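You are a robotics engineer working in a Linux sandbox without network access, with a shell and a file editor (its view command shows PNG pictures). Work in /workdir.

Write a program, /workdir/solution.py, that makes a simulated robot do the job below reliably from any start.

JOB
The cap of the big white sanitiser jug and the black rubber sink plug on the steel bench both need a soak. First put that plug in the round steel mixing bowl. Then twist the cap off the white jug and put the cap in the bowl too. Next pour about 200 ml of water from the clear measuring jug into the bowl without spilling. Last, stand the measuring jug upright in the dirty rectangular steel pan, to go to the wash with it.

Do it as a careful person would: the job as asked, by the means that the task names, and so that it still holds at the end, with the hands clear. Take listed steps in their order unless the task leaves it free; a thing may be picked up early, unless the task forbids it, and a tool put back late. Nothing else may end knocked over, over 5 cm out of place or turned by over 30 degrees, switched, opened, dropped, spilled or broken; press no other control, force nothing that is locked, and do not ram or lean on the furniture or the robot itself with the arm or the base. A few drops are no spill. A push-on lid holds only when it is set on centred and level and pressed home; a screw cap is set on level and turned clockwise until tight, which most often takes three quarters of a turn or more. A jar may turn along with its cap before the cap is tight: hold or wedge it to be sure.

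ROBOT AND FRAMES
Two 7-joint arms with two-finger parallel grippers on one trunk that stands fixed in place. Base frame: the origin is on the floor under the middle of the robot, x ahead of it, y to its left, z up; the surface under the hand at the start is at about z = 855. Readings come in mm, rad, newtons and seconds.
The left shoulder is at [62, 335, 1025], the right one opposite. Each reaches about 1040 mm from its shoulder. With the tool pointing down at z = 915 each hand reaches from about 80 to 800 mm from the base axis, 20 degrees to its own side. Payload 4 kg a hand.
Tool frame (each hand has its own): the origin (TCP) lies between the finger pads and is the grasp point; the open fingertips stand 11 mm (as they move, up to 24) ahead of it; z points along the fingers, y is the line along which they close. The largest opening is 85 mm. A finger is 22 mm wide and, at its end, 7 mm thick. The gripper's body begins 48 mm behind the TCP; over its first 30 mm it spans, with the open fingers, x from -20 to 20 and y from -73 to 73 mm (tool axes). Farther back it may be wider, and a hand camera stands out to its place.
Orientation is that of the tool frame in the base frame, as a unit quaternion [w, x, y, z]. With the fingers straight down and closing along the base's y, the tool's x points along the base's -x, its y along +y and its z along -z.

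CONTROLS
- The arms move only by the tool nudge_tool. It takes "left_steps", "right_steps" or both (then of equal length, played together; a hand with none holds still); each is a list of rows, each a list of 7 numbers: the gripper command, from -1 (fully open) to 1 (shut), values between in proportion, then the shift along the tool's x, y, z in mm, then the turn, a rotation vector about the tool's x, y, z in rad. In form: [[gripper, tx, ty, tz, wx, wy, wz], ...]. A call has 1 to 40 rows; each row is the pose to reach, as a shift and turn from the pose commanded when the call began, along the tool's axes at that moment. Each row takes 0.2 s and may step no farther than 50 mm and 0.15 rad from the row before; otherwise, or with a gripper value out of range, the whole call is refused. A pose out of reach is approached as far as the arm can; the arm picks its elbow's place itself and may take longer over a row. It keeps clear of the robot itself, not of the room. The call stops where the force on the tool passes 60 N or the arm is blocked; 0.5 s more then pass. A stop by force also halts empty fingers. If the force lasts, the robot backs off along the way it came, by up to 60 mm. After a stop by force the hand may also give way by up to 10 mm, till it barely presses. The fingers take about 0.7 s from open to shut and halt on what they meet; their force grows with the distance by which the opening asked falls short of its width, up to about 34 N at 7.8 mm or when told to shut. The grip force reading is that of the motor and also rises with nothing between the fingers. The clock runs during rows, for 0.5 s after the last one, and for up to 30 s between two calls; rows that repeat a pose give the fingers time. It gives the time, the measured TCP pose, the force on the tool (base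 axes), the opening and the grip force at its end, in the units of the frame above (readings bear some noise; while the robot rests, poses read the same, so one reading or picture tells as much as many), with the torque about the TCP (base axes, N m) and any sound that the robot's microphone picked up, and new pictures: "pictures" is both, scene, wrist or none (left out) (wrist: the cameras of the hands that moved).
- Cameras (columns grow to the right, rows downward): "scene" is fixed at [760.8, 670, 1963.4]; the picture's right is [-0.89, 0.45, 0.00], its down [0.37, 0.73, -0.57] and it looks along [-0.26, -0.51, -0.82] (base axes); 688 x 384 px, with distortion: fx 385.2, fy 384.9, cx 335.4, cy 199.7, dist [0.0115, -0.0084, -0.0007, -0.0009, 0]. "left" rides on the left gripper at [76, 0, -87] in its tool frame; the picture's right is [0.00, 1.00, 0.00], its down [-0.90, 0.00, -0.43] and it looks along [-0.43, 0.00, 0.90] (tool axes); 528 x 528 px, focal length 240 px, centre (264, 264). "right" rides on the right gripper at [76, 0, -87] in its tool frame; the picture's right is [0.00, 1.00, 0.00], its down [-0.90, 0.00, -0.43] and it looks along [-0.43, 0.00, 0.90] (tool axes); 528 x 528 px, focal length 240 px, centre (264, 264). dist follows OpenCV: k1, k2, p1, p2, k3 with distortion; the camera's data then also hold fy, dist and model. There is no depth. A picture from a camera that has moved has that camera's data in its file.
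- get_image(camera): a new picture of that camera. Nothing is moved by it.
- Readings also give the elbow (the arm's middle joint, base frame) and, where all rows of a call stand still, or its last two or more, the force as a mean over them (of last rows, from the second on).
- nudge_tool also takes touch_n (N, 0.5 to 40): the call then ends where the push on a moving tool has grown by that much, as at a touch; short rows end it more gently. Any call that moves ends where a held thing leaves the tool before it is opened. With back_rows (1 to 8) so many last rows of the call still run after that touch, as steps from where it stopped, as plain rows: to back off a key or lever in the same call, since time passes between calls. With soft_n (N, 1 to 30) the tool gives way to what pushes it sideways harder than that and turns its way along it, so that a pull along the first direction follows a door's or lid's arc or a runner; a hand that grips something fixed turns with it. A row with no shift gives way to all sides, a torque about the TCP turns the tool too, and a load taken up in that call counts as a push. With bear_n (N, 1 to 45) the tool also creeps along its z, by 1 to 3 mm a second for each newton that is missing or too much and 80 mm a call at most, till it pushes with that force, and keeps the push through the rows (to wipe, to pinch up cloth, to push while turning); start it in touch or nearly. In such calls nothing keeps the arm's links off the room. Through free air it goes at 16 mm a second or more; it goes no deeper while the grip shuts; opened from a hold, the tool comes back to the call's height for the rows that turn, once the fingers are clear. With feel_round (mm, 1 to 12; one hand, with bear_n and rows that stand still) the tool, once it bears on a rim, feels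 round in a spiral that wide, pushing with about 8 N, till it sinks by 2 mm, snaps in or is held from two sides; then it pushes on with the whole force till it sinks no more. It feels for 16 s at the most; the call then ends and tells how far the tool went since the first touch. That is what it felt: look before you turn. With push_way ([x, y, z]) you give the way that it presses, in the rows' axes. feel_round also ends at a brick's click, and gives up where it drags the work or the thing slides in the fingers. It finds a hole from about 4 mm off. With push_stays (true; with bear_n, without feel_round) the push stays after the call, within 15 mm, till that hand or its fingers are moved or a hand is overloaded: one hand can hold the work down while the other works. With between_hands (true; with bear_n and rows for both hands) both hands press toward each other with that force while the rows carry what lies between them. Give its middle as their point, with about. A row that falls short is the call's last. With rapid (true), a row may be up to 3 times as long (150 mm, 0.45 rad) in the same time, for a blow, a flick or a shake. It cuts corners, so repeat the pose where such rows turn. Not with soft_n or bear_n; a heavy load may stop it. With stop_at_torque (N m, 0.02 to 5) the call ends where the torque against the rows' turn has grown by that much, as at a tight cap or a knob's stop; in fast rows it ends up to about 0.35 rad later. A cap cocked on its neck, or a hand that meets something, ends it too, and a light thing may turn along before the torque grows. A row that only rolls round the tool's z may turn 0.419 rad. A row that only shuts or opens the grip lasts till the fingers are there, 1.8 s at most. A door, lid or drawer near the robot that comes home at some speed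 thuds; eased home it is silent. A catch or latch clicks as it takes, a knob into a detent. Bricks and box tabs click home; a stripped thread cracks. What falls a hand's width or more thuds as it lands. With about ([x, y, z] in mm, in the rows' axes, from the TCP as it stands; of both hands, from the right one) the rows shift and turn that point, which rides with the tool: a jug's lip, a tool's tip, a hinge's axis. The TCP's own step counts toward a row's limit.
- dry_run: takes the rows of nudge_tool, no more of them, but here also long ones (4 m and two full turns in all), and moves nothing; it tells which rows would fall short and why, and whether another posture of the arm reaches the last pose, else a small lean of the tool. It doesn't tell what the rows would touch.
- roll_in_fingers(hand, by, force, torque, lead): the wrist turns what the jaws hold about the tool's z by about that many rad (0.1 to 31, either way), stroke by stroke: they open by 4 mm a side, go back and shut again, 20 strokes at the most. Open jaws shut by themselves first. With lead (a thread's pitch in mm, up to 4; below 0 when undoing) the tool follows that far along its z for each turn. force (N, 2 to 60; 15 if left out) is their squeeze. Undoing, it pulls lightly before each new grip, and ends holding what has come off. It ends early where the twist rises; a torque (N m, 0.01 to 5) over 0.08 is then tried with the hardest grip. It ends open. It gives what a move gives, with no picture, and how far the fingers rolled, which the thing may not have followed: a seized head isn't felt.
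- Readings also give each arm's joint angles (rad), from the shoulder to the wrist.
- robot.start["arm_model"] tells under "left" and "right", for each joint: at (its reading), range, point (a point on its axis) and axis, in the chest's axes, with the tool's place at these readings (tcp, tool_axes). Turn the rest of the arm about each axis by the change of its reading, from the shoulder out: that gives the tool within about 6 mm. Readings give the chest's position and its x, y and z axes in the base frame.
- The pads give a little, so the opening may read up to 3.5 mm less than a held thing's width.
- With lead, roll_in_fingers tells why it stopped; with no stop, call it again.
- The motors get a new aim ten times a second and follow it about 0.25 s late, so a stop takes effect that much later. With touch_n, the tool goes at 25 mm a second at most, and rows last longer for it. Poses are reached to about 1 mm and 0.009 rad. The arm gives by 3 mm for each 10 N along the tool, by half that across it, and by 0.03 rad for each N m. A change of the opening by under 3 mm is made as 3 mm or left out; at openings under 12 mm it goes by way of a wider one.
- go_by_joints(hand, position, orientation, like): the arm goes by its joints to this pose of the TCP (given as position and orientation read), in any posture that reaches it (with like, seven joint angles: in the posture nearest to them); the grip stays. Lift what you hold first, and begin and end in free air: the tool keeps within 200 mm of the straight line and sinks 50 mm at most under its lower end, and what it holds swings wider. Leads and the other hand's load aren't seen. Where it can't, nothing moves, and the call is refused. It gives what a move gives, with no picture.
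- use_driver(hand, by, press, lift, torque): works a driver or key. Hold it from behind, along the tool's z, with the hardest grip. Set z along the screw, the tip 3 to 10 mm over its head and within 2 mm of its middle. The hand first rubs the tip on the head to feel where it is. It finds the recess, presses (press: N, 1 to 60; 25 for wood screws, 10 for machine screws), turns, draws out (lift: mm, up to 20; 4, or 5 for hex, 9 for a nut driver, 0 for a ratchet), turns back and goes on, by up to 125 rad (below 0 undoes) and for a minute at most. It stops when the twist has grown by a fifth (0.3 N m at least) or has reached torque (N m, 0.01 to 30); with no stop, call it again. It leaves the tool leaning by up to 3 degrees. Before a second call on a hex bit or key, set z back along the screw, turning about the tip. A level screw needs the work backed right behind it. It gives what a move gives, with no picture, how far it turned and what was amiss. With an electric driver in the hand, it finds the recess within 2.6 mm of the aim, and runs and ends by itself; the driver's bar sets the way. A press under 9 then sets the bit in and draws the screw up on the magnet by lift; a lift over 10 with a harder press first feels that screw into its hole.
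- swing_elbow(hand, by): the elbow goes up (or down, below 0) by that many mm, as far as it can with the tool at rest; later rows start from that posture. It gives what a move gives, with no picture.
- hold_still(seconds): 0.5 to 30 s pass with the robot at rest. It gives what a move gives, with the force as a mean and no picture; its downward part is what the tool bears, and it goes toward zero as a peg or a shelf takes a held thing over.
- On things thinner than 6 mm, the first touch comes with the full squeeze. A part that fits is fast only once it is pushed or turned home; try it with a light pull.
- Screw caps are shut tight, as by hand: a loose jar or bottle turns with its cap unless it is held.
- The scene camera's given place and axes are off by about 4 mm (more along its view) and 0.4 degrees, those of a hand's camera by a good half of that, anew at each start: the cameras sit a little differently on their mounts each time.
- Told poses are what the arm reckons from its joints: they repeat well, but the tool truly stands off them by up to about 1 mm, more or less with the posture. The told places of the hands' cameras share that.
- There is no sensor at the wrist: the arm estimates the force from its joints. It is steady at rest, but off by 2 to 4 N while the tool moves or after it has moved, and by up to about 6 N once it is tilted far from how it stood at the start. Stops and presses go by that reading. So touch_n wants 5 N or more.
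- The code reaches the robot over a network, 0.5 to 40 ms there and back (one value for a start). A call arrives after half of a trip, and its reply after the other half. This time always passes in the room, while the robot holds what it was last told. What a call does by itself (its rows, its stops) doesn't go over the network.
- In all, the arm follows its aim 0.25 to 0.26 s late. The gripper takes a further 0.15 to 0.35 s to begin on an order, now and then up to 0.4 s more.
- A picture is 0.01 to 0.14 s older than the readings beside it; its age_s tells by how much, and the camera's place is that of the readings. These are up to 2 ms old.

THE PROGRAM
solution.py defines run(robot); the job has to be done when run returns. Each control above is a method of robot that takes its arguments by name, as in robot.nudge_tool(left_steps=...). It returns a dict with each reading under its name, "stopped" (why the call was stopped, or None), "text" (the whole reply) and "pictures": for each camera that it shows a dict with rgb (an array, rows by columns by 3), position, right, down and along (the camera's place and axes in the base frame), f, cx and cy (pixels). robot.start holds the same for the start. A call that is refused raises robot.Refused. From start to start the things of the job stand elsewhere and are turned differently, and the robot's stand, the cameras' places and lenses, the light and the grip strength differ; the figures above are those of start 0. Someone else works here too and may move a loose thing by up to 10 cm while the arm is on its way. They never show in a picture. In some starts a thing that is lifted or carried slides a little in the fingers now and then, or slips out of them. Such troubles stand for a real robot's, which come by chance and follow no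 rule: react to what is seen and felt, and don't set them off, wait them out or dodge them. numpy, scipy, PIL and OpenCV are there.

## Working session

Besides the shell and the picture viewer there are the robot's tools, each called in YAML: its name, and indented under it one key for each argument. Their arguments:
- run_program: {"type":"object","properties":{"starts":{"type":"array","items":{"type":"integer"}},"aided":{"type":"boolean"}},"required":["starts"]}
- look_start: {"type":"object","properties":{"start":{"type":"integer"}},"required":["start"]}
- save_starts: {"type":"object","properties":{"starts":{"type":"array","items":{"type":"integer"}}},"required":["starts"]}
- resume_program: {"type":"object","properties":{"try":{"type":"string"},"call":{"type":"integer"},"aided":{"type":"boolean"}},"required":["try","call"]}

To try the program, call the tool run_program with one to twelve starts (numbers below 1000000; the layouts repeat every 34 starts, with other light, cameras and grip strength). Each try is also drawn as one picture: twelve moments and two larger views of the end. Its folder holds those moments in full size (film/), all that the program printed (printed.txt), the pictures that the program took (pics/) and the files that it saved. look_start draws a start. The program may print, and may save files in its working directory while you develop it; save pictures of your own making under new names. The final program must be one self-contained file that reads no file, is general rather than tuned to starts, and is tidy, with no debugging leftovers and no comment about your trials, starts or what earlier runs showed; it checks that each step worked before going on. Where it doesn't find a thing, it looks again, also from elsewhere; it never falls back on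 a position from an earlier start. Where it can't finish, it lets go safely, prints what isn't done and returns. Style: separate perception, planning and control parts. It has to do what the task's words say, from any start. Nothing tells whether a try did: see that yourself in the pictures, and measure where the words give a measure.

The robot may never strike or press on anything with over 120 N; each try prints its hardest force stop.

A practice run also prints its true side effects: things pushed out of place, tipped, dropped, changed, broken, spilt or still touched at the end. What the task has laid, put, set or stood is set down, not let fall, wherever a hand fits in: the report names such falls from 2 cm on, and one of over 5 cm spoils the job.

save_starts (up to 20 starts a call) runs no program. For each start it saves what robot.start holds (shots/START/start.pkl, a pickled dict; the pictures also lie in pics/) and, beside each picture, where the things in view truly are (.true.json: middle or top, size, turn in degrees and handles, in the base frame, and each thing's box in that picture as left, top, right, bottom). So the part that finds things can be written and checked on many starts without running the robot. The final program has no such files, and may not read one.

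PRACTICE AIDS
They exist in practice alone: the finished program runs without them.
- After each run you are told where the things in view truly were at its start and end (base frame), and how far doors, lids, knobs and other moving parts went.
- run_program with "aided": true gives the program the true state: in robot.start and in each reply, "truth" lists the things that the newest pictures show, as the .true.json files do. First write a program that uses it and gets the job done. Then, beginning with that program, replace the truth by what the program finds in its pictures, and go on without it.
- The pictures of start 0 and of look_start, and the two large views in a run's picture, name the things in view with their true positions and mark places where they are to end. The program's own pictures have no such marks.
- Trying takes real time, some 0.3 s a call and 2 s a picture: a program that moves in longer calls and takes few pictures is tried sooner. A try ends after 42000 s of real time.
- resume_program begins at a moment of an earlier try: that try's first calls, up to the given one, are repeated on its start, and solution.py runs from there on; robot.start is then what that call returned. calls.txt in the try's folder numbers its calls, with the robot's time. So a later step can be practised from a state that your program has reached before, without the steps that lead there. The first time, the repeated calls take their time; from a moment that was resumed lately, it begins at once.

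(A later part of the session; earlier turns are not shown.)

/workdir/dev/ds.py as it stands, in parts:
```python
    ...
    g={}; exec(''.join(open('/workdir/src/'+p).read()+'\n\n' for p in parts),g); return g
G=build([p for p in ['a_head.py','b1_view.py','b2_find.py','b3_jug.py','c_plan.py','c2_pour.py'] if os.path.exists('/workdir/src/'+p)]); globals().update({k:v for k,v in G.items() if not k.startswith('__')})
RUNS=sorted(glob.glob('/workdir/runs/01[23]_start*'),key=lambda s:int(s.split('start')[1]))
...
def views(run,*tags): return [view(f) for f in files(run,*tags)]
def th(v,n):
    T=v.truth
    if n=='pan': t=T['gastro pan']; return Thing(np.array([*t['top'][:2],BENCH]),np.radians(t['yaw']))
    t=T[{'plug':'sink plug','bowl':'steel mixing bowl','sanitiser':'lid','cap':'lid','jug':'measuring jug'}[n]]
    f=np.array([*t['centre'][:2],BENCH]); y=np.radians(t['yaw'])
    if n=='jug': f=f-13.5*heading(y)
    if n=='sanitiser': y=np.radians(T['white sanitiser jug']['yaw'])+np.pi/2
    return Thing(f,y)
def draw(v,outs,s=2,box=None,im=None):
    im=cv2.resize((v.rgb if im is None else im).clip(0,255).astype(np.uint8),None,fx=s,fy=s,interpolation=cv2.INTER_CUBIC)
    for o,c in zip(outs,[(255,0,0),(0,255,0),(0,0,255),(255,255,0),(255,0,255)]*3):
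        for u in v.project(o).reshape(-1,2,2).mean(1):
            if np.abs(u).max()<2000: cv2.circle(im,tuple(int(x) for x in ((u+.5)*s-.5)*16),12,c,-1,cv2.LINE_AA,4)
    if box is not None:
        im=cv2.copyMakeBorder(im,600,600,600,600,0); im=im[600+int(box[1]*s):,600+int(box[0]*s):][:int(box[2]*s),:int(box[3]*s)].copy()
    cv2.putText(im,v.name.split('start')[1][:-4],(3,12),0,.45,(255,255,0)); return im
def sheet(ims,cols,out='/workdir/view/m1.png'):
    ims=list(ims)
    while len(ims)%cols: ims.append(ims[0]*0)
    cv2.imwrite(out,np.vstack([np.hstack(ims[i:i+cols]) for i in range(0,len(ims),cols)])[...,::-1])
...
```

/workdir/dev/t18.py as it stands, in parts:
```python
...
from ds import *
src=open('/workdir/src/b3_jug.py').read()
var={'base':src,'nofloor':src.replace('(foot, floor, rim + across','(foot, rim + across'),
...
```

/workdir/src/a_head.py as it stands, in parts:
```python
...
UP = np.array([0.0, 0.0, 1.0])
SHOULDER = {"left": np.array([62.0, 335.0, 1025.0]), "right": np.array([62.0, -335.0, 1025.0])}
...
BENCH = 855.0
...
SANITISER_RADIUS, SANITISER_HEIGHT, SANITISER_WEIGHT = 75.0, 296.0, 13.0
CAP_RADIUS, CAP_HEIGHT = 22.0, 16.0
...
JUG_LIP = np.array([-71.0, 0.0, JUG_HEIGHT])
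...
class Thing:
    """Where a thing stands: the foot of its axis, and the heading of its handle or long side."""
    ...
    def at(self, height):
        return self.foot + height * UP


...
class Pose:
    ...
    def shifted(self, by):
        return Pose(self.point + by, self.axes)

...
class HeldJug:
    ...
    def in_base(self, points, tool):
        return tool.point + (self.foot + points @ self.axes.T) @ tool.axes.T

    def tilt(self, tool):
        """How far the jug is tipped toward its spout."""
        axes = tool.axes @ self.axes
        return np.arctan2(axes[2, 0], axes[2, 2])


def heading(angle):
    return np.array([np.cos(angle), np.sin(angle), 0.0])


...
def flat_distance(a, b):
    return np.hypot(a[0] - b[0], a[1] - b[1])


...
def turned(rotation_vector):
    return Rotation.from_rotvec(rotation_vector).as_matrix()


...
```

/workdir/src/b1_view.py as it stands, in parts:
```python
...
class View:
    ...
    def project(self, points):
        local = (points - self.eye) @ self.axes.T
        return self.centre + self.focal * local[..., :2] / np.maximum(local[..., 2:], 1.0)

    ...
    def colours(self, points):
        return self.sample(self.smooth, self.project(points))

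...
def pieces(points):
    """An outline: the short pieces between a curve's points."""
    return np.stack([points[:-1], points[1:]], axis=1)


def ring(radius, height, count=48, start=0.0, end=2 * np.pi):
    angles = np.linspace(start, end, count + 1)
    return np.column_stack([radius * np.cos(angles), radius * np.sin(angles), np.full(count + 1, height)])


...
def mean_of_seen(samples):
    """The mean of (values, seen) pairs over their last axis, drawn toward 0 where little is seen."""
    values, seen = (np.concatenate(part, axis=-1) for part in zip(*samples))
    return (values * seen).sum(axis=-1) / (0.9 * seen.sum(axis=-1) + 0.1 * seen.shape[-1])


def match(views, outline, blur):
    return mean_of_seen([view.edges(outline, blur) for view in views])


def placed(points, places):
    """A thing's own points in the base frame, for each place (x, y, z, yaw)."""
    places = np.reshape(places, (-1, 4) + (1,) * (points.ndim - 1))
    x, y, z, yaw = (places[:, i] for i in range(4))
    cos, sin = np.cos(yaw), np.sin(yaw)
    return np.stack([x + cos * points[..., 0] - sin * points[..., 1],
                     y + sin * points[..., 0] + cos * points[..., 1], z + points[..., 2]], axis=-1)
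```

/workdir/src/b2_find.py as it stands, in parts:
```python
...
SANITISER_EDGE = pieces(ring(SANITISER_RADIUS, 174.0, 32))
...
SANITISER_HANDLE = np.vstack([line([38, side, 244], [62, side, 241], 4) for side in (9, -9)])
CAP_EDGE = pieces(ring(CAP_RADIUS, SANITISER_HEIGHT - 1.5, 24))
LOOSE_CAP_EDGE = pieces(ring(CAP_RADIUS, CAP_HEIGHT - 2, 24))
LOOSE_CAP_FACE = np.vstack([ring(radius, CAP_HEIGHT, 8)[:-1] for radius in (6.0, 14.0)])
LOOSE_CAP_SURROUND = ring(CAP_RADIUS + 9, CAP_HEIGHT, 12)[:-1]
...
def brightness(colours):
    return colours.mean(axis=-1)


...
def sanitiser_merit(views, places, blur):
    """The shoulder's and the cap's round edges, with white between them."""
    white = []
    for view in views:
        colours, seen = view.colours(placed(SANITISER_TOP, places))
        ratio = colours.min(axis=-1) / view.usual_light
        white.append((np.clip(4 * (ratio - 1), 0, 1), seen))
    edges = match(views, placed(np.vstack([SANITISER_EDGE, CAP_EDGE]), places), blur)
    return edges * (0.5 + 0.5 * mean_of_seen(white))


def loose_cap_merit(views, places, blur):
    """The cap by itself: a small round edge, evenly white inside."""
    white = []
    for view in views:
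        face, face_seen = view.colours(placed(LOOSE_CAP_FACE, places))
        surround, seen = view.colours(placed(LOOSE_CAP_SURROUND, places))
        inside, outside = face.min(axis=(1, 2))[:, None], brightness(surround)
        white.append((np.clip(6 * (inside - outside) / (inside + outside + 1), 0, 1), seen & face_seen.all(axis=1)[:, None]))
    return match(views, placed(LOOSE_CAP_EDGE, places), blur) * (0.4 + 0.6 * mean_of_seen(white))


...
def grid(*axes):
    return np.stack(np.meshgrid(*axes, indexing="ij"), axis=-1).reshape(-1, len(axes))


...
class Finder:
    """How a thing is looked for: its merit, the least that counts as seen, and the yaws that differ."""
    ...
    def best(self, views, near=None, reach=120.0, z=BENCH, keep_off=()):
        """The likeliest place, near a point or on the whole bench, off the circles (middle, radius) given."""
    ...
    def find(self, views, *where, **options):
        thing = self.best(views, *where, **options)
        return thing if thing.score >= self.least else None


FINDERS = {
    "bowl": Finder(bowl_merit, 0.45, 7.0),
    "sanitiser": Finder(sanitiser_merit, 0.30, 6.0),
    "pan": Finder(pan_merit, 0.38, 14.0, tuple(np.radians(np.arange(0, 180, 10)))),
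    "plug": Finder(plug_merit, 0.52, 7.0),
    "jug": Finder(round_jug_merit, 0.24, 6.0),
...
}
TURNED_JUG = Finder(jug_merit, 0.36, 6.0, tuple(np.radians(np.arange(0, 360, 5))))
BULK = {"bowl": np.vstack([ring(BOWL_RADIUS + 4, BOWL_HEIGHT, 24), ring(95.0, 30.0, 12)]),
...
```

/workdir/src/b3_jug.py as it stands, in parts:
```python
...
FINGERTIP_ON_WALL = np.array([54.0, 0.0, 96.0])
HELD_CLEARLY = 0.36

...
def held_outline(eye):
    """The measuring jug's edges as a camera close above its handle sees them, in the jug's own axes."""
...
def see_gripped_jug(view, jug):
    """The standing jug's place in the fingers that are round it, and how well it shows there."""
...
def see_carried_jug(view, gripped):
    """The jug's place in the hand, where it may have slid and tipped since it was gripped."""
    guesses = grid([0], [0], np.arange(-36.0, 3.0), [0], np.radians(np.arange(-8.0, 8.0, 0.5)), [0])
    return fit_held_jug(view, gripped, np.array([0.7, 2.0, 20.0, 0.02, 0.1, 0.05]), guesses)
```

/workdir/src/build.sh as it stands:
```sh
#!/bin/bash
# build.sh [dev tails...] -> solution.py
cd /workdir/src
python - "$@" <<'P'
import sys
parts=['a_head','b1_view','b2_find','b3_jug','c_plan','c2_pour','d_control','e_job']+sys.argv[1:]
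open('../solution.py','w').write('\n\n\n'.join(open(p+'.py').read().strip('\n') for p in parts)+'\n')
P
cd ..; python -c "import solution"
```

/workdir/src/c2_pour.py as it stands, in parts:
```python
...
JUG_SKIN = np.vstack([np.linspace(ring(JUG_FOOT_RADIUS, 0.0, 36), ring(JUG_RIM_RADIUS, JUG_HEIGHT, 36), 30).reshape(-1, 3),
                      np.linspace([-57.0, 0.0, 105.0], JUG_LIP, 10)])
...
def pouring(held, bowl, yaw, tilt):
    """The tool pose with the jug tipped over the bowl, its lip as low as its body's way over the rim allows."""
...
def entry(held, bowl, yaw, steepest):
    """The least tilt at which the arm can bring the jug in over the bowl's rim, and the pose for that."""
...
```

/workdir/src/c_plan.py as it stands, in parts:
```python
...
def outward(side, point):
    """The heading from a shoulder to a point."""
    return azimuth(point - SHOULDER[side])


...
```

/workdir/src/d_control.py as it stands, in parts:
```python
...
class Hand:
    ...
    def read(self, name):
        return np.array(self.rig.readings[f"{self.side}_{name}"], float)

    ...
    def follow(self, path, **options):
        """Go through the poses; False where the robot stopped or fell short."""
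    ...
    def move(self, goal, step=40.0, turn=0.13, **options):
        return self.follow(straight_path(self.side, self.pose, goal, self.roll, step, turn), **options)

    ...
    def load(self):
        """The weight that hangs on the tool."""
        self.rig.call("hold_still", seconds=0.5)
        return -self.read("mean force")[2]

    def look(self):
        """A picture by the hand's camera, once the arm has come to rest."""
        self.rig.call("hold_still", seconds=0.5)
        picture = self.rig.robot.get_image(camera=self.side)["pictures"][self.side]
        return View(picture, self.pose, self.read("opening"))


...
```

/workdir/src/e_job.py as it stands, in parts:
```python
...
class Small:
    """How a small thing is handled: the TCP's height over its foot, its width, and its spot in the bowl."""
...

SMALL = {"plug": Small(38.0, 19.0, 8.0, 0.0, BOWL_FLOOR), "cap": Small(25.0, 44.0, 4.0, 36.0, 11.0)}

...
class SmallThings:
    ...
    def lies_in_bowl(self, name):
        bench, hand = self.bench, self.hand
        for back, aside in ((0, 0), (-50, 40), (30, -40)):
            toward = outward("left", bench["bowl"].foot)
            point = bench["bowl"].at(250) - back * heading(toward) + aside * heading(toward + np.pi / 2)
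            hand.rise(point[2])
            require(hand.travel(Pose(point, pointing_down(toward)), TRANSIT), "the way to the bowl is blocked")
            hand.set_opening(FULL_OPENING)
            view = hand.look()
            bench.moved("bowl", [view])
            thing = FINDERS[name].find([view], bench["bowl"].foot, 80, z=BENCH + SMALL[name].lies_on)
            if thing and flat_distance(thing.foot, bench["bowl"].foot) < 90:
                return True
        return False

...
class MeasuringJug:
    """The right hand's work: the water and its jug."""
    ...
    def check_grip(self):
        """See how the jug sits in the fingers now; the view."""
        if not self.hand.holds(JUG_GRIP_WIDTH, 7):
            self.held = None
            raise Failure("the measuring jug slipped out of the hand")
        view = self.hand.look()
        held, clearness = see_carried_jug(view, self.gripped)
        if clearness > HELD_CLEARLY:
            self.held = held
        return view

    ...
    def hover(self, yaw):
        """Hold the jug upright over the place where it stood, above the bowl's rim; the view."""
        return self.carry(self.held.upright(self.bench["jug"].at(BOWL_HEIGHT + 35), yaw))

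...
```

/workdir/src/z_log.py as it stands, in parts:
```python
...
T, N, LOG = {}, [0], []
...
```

View /workdir/view/m1.png

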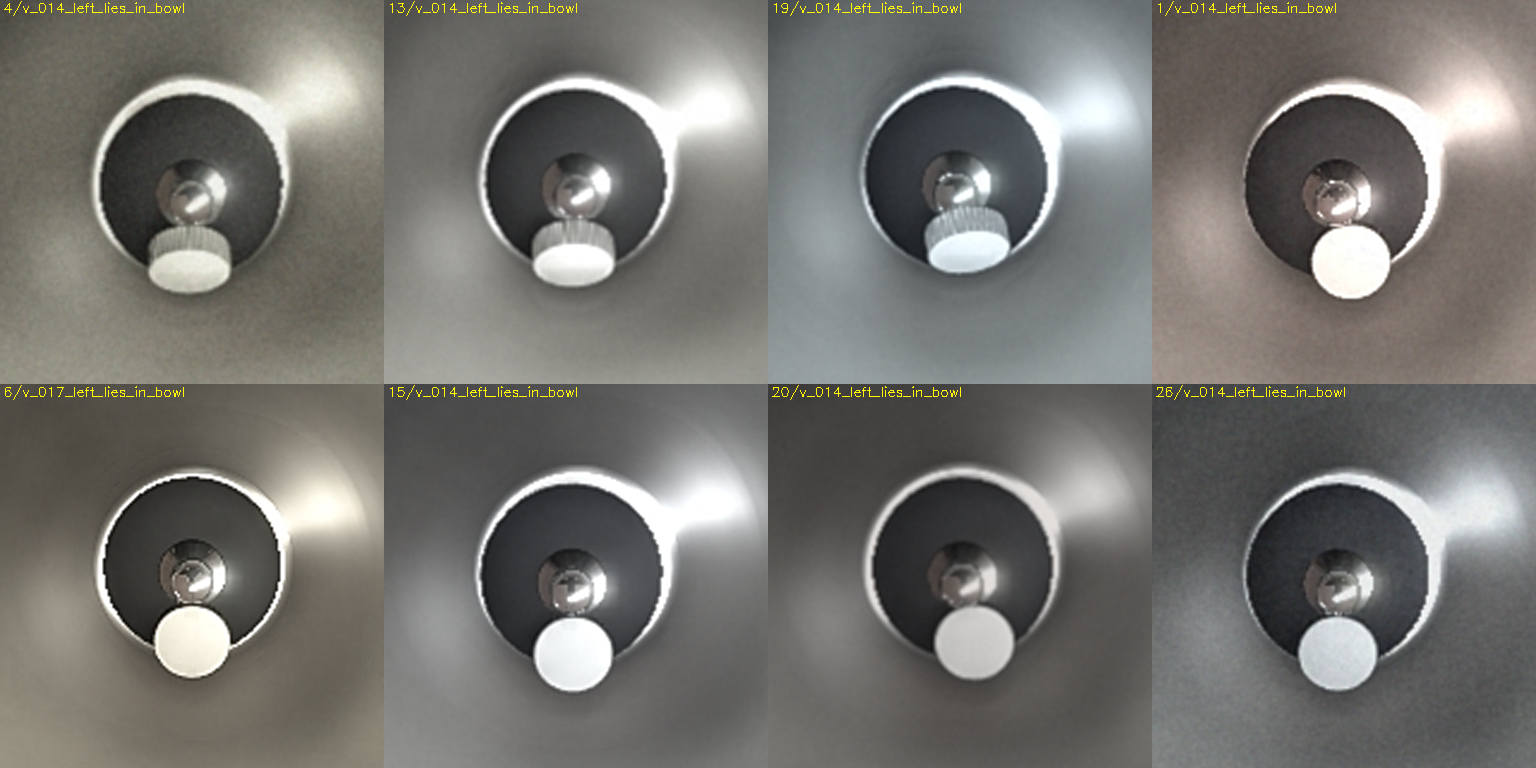

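```bash
cd /workdir; python - <<'E'
import sys; sys.path.insert(0,'/workdir/dev')
from ds import *
ims=[]
for s,idx in ((15,(3,4,5)),(1,(3,)),(6,(-1,)),(26,(-1,)),(20,(-1,-2))):
    vs=views(f'/workdir/runs/016_start{s}','centre_on_neck')
    for i in idx:
        v=vs[i]; t=th(vs[1],'sanitiser'); pl=np.array([[*t.foot,t.yaw]])
        c=v.project(t.at(260)); ims.append(draw(v,[placed(pieces(ring(19.,292.,24)),pl)[0],placed(SANITISER_EDGE,pl)[0]],1.7,(c[0]-115,c[1]-115,230,230)))
sheet(ims,4)
for s in (15,20):
    for f in sorted(glob.glob(f'runs/016_start{s}/v_*right*.pkl'))[-9:]:
        d=pickle.load(open(f,'rb')); T=d['truth']; print(s,f.split('/')[-1][2:-4],T['steel mixing bowl']['centre'],T['sink plug']['centre'],T['measuring jug']['tilt'],d['state']['clock'])
E
```

```text
15 026_right_carry-check_grip [580.0, 96.0, 917.0] [579.0, 100.0, 875.0] 2 206.4
15 027_right_carry-check_grip [580.0, 96.0, 917.0] [579.0, 100.0, 875.0] 0 212.4
15 028_right_carry-check_grip [580.0, 96.0, 917.0] [579.0, 100.0, 875.0] 49 219.5
15 030_right_pour_to-check_grip [580.0, 96.0, 917.0] [579.0, 100.0, 875.0] 56 225.7
15 031_right_pour_to-check_grip [576.0, 95.0, 917.0] [576.0, 93.0, 879.0] 68 233.4
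15 032_right_pour_to-check_grip [576.0, 93.0, 917.0] [576.0, 85.0, 879.0] 72 237.8
15 033_right_carry-check_grip [576.0, 93.0, 917.0] [576.0, 85.0, 879.0] 0 248.8
15 034_right_carry-check_grip [576.0, 93.0, 917.0] [576.0, 85.0, 879.0] 0 256.6
15 035_right_stand_in_pan [576.0, 93.0, 917.0] [576.0, 85.0, 879.0] 0 275.6
20 038_right_carry-check_grip [530.0, 103.0, 917.0] [529.0, 104.0, 875.0] 4 255.7
20 039_right_carry-check_grip [530.0, 103.0, 917.0] [529.0, 104.0, 875.0] 1 264.4
20 040_right_carry-check_grip [530.0, 103.0, 917.0] [529.0, 104.0, 875.0] 47 271.4
20 042_right_pour_to-check_grip [530.0, 103.0, 917.0] [529.0, 104.0, 875.0] 59 278.2
20 043_right_pour_to-check_grip [532.0, 102.0, 917.0] [534.0, 94.0, 879.0] 73 287.3
20 044_right_pour_to-check_grip [532.0, 102.0, 917.0] [534.0, 94.0, 879.0] 75 291.1
20 045_right_carry-check_grip [532.0, 102.0, 917.0] [534.0, 94.0, 879.0] 2 302.3
20 046_right_carry-check_grip [532.0, 102.0, 917.0] [534.0, 94.0, 879.0] 1 309.5
20 047_right_stand_in_pan [532.0, 102.0, 917.0] [534.0, 94.0, 879.0] 0 327.2
```

View /workdir/view/m1.png

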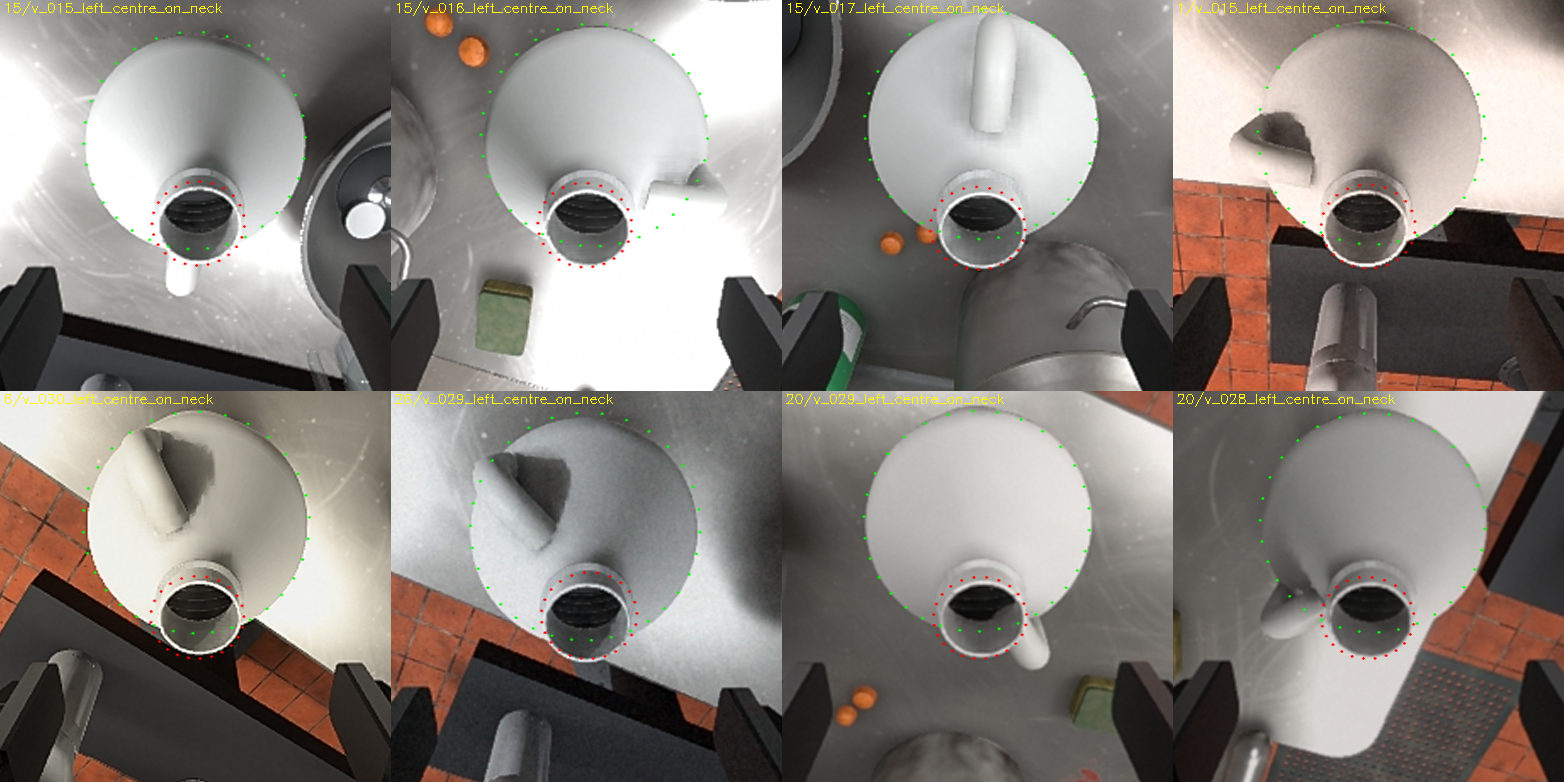

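```bash
cd /workdir; cat > dev/t19.py <<'E'
import sys; sys.path.insert(0,'/workdir/dev')
from ds import *
ims=[]
for s in (15,20):
    run=f'/workdir/runs/016_start{s}'
    v0=[v for v in views(run,'pick_up') if 'right' in v.name][-1]; g,_=see_gripped_jug(v0,th(v0,'jug'))
    for v in views(run,'carry-check_grip')[2:3]+views(run,'pour_to-check_grip'):
        h,c=see_carried_jug(v,g); b=th(v,'bowl').foot; skin=h.in_base(JUG_SKIN,v.tool)
        gap=np.hypot(np.hypot(*(skin[:,:2]-b[:2]).T)-126,skin[:,2]-BENCH-121).min()-4
        print(s,v.name[-28:],round(np.degrees(h.tilt(v.tool)),1),round(c,2),'gap',round(gap,1),'lip',(h.in_base(JUG_LIP,v.tool)-b).round(),v.state['right_wrist_force'],v.truth['measuring jug']['foot_top_z'])
        o=held_outline(h.axes.T@(v.tool.axes.T@(v.eye-v.tool.point)-h.foot))
        ims.append(draw(v,[h.in_base(o,v.tool)[::2]],0.75))
sheet(ims,4)
E
python dev/t19.py
```

```text
15 8_right_carry-check_grip.pkl 49.7 0.37 gap 55.5 lip [ 51.  29. 231.] [1.2, -2.3, -4.0] [988.0, 1216.0]
15 right_pour_to-check_grip.pkl 56.4 0.38 gap 12.5 lip [ 52.  27. 166.] [1.4, -0.8, -2.4] [937.0, 1164.0]
15 right_pour_to-check_grip.pkl 68.2 0.4 gap 15.0 lip [ 52.  25. 151.] [1.3, -3.1, -2.5] [948.0, 1164.0]
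15 right_pour_to-check_grip.pkl 71.6 0.36 gap 14.4 lip [ 58.  31. 144.] [2.3, -2.8, -0.8] [949.0, 1163.0]
20 0_right_carry-check_grip.pkl 47.2 0.41 gap 54.0 lip [ 44.  46. 232.] [1.6, 0.0, -4.1] [994.0, 1220.0]
20 right_pour_to-check_grip.pkl 58.3 0.41 gap 14.8 lip [ 42.  38. 166.] [2.3, -1.7, -2.9] [948.0, 1171.0]
20 right_pour_to-check_grip.pkl 72.3 0.4 gap 15.1 lip [ 43.  35. 147.] [2.2, 0.1, -1.0] [956.0, 1167.0]
20 right_pour_to-check_grip.pkl 74.2 0.35 gap 14.4 lip [ 41.  37. 143.] [2.5, -1.6, -1.2] [955.0, 1166.0]
```

View /workdir/view/m1.png

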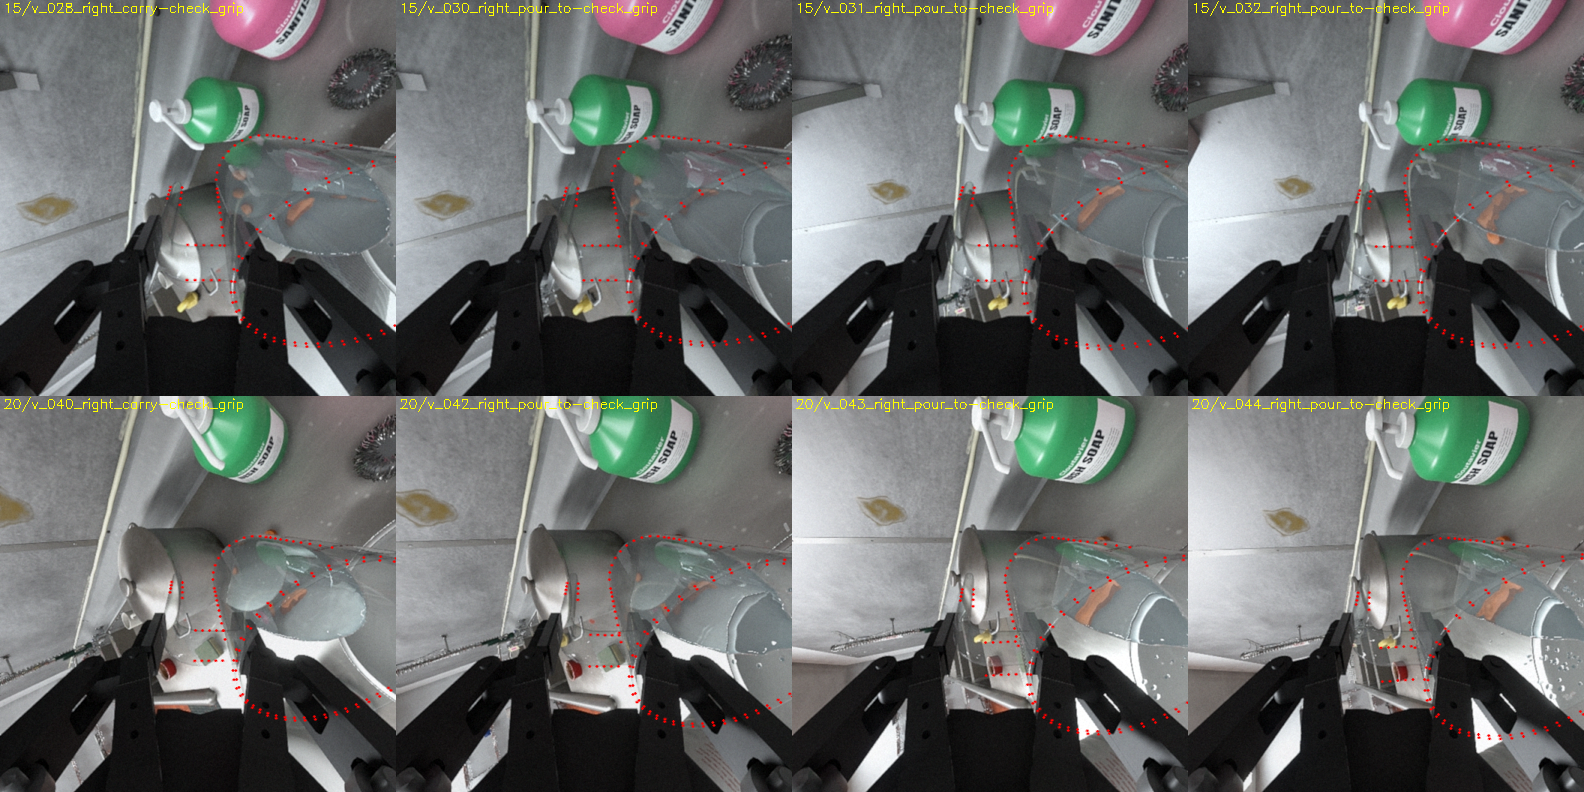

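```bash
cd /workdir; cat > dev/sub.py <<'E'
def sub(f,a,b):
    s=open('/workdir/src/'+f).read(); assert s.count(a)==1,(f,a,s.count(a)); open('/workdir/src/'+f,'w').write(s.replace(a,b))
E
python - <<'E'
import sys; sys.path.insert(0,'dev')
from sub import sub
sub('b2_find.py','''CAP_EDGE = pieces(ring(CAP_RADIUS, SANITISER_HEIGHT - 1.5, 24))
LOOSE''','''CAP_EDGE = pieces(ring(CAP_RADIUS, SANITISER_HEIGHT - 1.5, 24))
NECK_EDGE = pieces(ring(16.8, SANITISER_HEIGHT - 4, 24))
LOOSE''')
sub('b2_find.py','''"""The shoulder's and the cap's round edges, with white between them."""''','''"""The round edges of the shoulder and of the cap or the open neck, with white between them."""''')
sub('b2_find.py','''    edges = match(views, placed(np.vstack([SANITISER_EDGE, CAP_EDGE]), places), blur)
    return edges * (0.5 + 0.5 * mean_of_seen(white))
''','''    edges = [match(views, placed(np.vstack([SANITISER_EDGE, top]), places), blur) for top in (CAP_EDGE, NECK_EDGE)]
    return np.maximum(*edges) * (0.5 + 0.5 * mean_of_seen(white))
''')
sub('b2_find.py','''def loose_cap_merit(views, places, blur):
    """The cap by itself: a small round edge, evenly white inside."""
    white = []
    for view in views:
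        face, face_seen = view.colours(placed(LOOSE_CAP_FACE, places))
        surround, seen = view.colours(placed(LOOSE_CAP_SURROUND, places))
''','''def loose_cap_merit(views, places, blur, lean=0.0):
    """The cap by itself: a small round edge, evenly white inside."""
    def lying(points):
        return placed(points @ turned([0.0, lean, 0.0]).T + CAP_RADIUS * np.sin(lean) * UP, places)

    white = []
    for view in views:
        face, face_seen = view.colours(lying(LOOSE_CAP_FACE))
        surround, seen = view.colours(lying(LOOSE_CAP_SURROUND))
''')
sub('b2_find.py','''    return match(views, placed(LOOSE_CAP_EDGE, places), blur) * (0.4 + 0.6 * mean_of_seen(white))
''','''    return match(views, lying(LOOSE_CAP_EDGE), blur) * (0.4 + 0.6 * mean_of_seen(white))


def leaning_cap_merit(views, places, blur):
    return np.max([loose_cap_merit(views, places, blur, lean) for lean in (0.0, 0.35, 0.7)], axis=0)
''')
sub('b2_find.py','''TURNED_JUG = ''','''IN_BOWL = {"plug": FINDERS["plug"], "cap": Finder(leaning_cap_merit, 0.6, 4.0, tuple(np.radians(np.arange(0, 360, 45))))}
TURNED_JUG = ''')
E
cat > dev/t20.py <<'E'
import sys,time; sys.path.insert(0,'/workdir/dev')
from ds import *
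for s in (4,13,19,1,6,15,20,26):
    run=f'/workdir/runs/016_start{s}'; vs=views(run,'lies_in_bowl'); t0=time.time()
    r=[IN_BOWL['cap'].best([v],th(v,'bowl').foot,80,z=BENCH+11) for v in vs[:4]]
    print(s,'cap',[round(t.score,2) for t in r],round((time.time()-t0)/len(r),1),'s',end=' ')
    vs=views(run,'centre_on_neck','reach_round_neck'); T=th(vs[0],'sanitiser')
    r=[FINDERS['sanitiser'].best([v],T.foot) for v in vs[:9]]
    print('san',[(round(t.score,2),round(flat_distance(t.foot,T.foot))) for t in r])
E
python dev/t20.py | sed 's/np.float64//g'
```

```text
4 cap [(0.7), (0.76), (0.74), (0.79)] 0.8 s san [((0.4), 1), ((0.51), 1), ((0.59), 1), ((0.38), 1)]
13 cap [(0.72), (0.81), (0.65), (0.88)] 0.7 s san [((0.68), 2), ((0.49), 2), ((0.73), 1), ((0.57), 1)]
19 cap [(0.73), (0.81), (0.77), (0.61)] 0.8 s san [((0.63), 2), ((0.57), 2), ((0.73), 2), ((0.63), 2)]
1 cap [(0.62), (0.88)] 0.8 s san [((0.54), 2), ((0.55), 1), ((0.64), 4), ((0.5), 4), ((0.53), 2), ((0.53), 2), ((0.55), 2), ((0.5), 2), ((0.49), 2)]
6 cap [(0.71), (0.85)] 0.8 s san [((0.51), 1), ((0.39), 2), ((0.5), 1), ((0.4), 1), ((0.49), 1), ((0.51), 1), ((0.5), 1), ((0.52), 1), ((0.53), 2)]
15 cap [(0.72), (0.91)] 0.9 s san [((0.57), 2), ((0.47), 2), ((0.81), 3), ((0.64), 2), ((0.57), 1), ((0.59), 2), ((0.74), 2)]
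20 cap [(0.78), (0.91)] 0.8 s san [((0.64), 1), ((0.61), 2), ((0.72), 1), ((0.75), 1), ((0.56), 1), ((0.57), 2), ((0.58), 1), ((0.58), 2), ((0.58), 1)]
26 cap [(0.66), (0.88)] 0.8 s san [((0.58), 3), ((0.51), 3), ((0.67), 2), ((0.7), 2), ((0.55), 4), ((0.6), 3), ((0.56), 3), ((0.56), 4), ((0.59), 4)]
```

```bash
cd /workdir; python - <<'E'
import sys; sys.path.insert(0,'dev')
from sub import sub
sub('b2_find.py','''        white.append((np.clip(6 * (inside - outside) / (inside + outside + 1), 0, 1), seen & face_seen.all(axis=1)[:, None]))
''','''        even = np.clip(1.5 - 4 * np.ptp(brightness(face), axis=1)[:, None] / (inside + 10), 0, 1)
        brighter = np.clip(6 * (inside - outside) / (inside + outside + 1), 0, 1)
        white.append((even * brighter, seen & face_seen.all(axis=1)[:, None]))
''')
E
cat > dev/t20.py <<'E'
import sys,time; sys.path.insert(0,'/workdir/dev')
from ds import *
for s in (4,13,19,1,6,15,20,26):
    run=f'/workdir/runs/016_start{s}'; vs=views(run,'lies_in_bowl'); t0=time.time()
    r=[IN_BOWL['cap'].best([v],th(v,'bowl').foot,80,z=BENCH+11) for v in vs[:4]]
    print(s,'cap',[(round(float(t.score),2),int(flat_distance(t.foot,th(v,'plug').foot))) for t,v in zip(r,vs)])
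E
python dev/t20.py; ls runs/012_start1 | tr '\n' ' '
```

```text
4 cap [(0.44, 90), (0.58, 26), (0.69, 26), (0.51, 26)]
13 cap [(0.5, 78), (0.63, 24), (0.59, 24), (0.61, 26)]
19 cap [(0.43, 79), (0.7, 19), (0.76, 19), (0.73, 19)]
1 cap [(0.51, 79), (0.88, 38)]
6 cap [(0.58, 83), (0.85, 37)]
15 cap [(0.46, 88), (0.91, 41)]
20 cap [(0.52, 88), (0.91, 37)]
26 cap [(0.5, 86), (0.89, 41)]
calls.txt film film.png log.pkl pics printed.txt solution.py v_000_left_s0.pkl v_001_right_s0.pkl v_002_scene_s0.pkl v_003_left_s1.pkl v_004_right_s1.pkl v_005_left_plug_hi.pkl v_006_left_plug_hover.pkl v_007_left_plug_held.pkl v_008_left_plug_over.pkl v_009_right_plug_over.pkl v_010_left_plug_in.pkl v_011_left_cap_v0.pkl v_012_left_cap_v1.pkl v_013_left_cap_v2.pkl v_014_left_cap_v3.pkl v_015_left_cap_held.pkl v_016_left_cap_over.pkl v_017_right_cap_over.pkl v_018_left_cap_in.pkl v_019_left_neck.pkl v_020_right_jug_v0.pkl v_021_right_jug_v1.pkl v_022_right_jug_v2.pkl v_023_right_jug_v3.pkl v_024_right_jug_v4.pkl v_025_right_jug_hover.pkl v_026_right_jug_at.pkl v_027_right_jug_held.pkl v_028_right_jug_rolled.pkl v_029_left_jug_rolled.pkl v_030_right_pan_over.pkl v_031_right_pan_in.pkl v_032_right_end.pkl 
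```

```bash
cd /workdir; cat > dev/t20.py <<'E'
import sys,time; sys.path.insert(0,'/workdir/dev')
from ds import *
f=lambda v:IN_BOWL['cap'].best([v],th(v,'bowl').foot,50,z=BENCH+11)
for s in (4,13,19,1,6,15,20,26):
    run=f'/workdir/runs/016_start{s}'; vs=views(run,'lies_in_bowl')
    print(s,'cap',[(round(float(t.score),2),int(flat_distance(t.foot,th(v,'bowl').foot))) for t,v in ((f(v),v) for v in vs[:4])])
for tag in ('plug_in','cap_in'):
    print(tag,[(round(float(t.score),2),int(flat_distance(t.foot,th(v,'bowl').foot))) for t,v in ((f(v),v) for r in RUNS for v in views(r,tag))])
E
python dev/t20.py
```

```text
4 cap [(0.28, 8), (0.58, 30), (0.69, 30), (0.54, 32)]
13 cap [(0.29, 11), (0.63, 26), (0.59, 26), (0.61, 28)]
19 cap [(0.3, 11), (0.7, 20), (0.76, 20), (0.73, 20)]
1 cap [(0.27, 7), (0.88, 40)]
6 cap [(0.29, 9), (0.85, 37)]
15 cap [(0.3, 3), (0.91, 44)]
20 cap [(0.31, 7), (0.91, 38)]
26 cap [(0.28, 4), (0.88, 43)]
plug_in [(0.28, 9), (0.27, 9), (0.31, 24), (0.28, 11), (0.3, 9), (0.27, 12), (0.28, 8), (0.28, 22), (0.28, 10), (0.29, 9), (0.3, 10), (0.3, 6), (0.29, 12), (0.28, 10), (0.29, 8), (0.25, 15), (0.29, 11), (0.29, 10), (0.3, 12), (0.28, 10)]
cap_in [(0.8, 36), (0.88, 37), (0.53, 33), (0.86, 36), (0.9, 39), (0.77, 35), (0.87, 40), (0.51, 29), (0.86, 39), (0.87, 38), (0.79, 36), (0.95, 41), (0.89, 34), (0.81, 36), (0.85, 39), (0.86, 32), (0.85, 35), (0.85, 35), (0.86, 33), (0.84, 37)]
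```

```bash
cd /workdir; python - <<'E'
import sys; sys.path.insert(0,'dev')
from sub import sub
sub('b2_find.py','Finder(leaning_cap_merit, 0.6,','Finder(leaning_cap_merit, 0.45,')
sub('e_job.py','Small(25.0, 44.0, 4.0, 36.0, 11.0)','Small(25.0, 44.0, 4.0, 42.0, 11.0)')
sub('e_job.py','''            thing = FINDERS[name].find([view], bench["bowl"].foot, 80, z=BENCH + SMALL[name].lies_on)
            if thing and flat_distance(thing.foot, bench["bowl"].foot) < 90:
                return True
''','''            if IN_BOWL[name].find([view], bench["bowl"].foot, 50, z=BENCH + SMALL[name].lies_on):
                return True
''')
sub('b3_jug.py','HELD_CLEARLY = 0.36','GRIPPED_CLEARLY, CARRIED_CLEARLY = 0.36, 0.28')
s=open('src/e_job.py').read()
s=s.replace('''        if clearness > HELD_CLEARLY:
            self.held = held''','''        if clearness > CARRIED_CLEARLY:
            self.held = held''').replace('HELD_CLEARLY','GRIPPED_CLEARLY')
open('src/e_job.py','w').write(s)
E
cat > src/z_cal.py <<'E'
def dump(self):
    bench, R = self.bench, self.hand
    def merit(p):
        p = np.append(p, BENCH); q = turned(-bench['pan'].yaw * UP) @ (p - bench['pan'].foot)
        return min(flat_distance(p, bench['bowl'].foot) - 150, max(abs(q[0]) - 162, abs(q[1]) - 132), flat_distance(p, SHOULDER['right']) - 430)
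    lip = np.append(max(grid(np.arange(450., 640, 10), np.arange(-450., 0, 10)), key=merit), BENCH)
    yaw = outward('right', lip); B = Thing(lip - 50 * heading(yaw)); print('dump at', lip, merit(lip[:2]))
    self.hover(yaw); tilt, pose = entry(self.held, B, yaw, np.radians(55)); R.move(pose, 30, .12)
    R.follow(pouring(self.held, B, yaw, t).shifted(15 * UP) for t in np.radians(list(np.arange(62, 98, 5.)) + [98] * 8))
MeasuringJug.stand_in_pan = dump
E
cat > dev/tr.sh <<'E'
#!/bin/bash
# tr.sh rundir [from-look-number]
grep -v -e "^look.*survey" $1/trace.txt | sed 's/ clock:.*//' | cut -c1-110 | awk -v n=${2:-0} '/^look/{on=($2>=n); if(on) printf "\n%s %s:", $2,$4; next}{sub(/^ +find /,""); gsub(/_merit/,""); gsub(/ 855\. */,""); gsub(/ +/," "); if(on||n==0) printf " %s;", $0}'; echo
E
chmod +x dev/tr.sh; src/build.sh z_log z_cal
```

```text
(no output)
```

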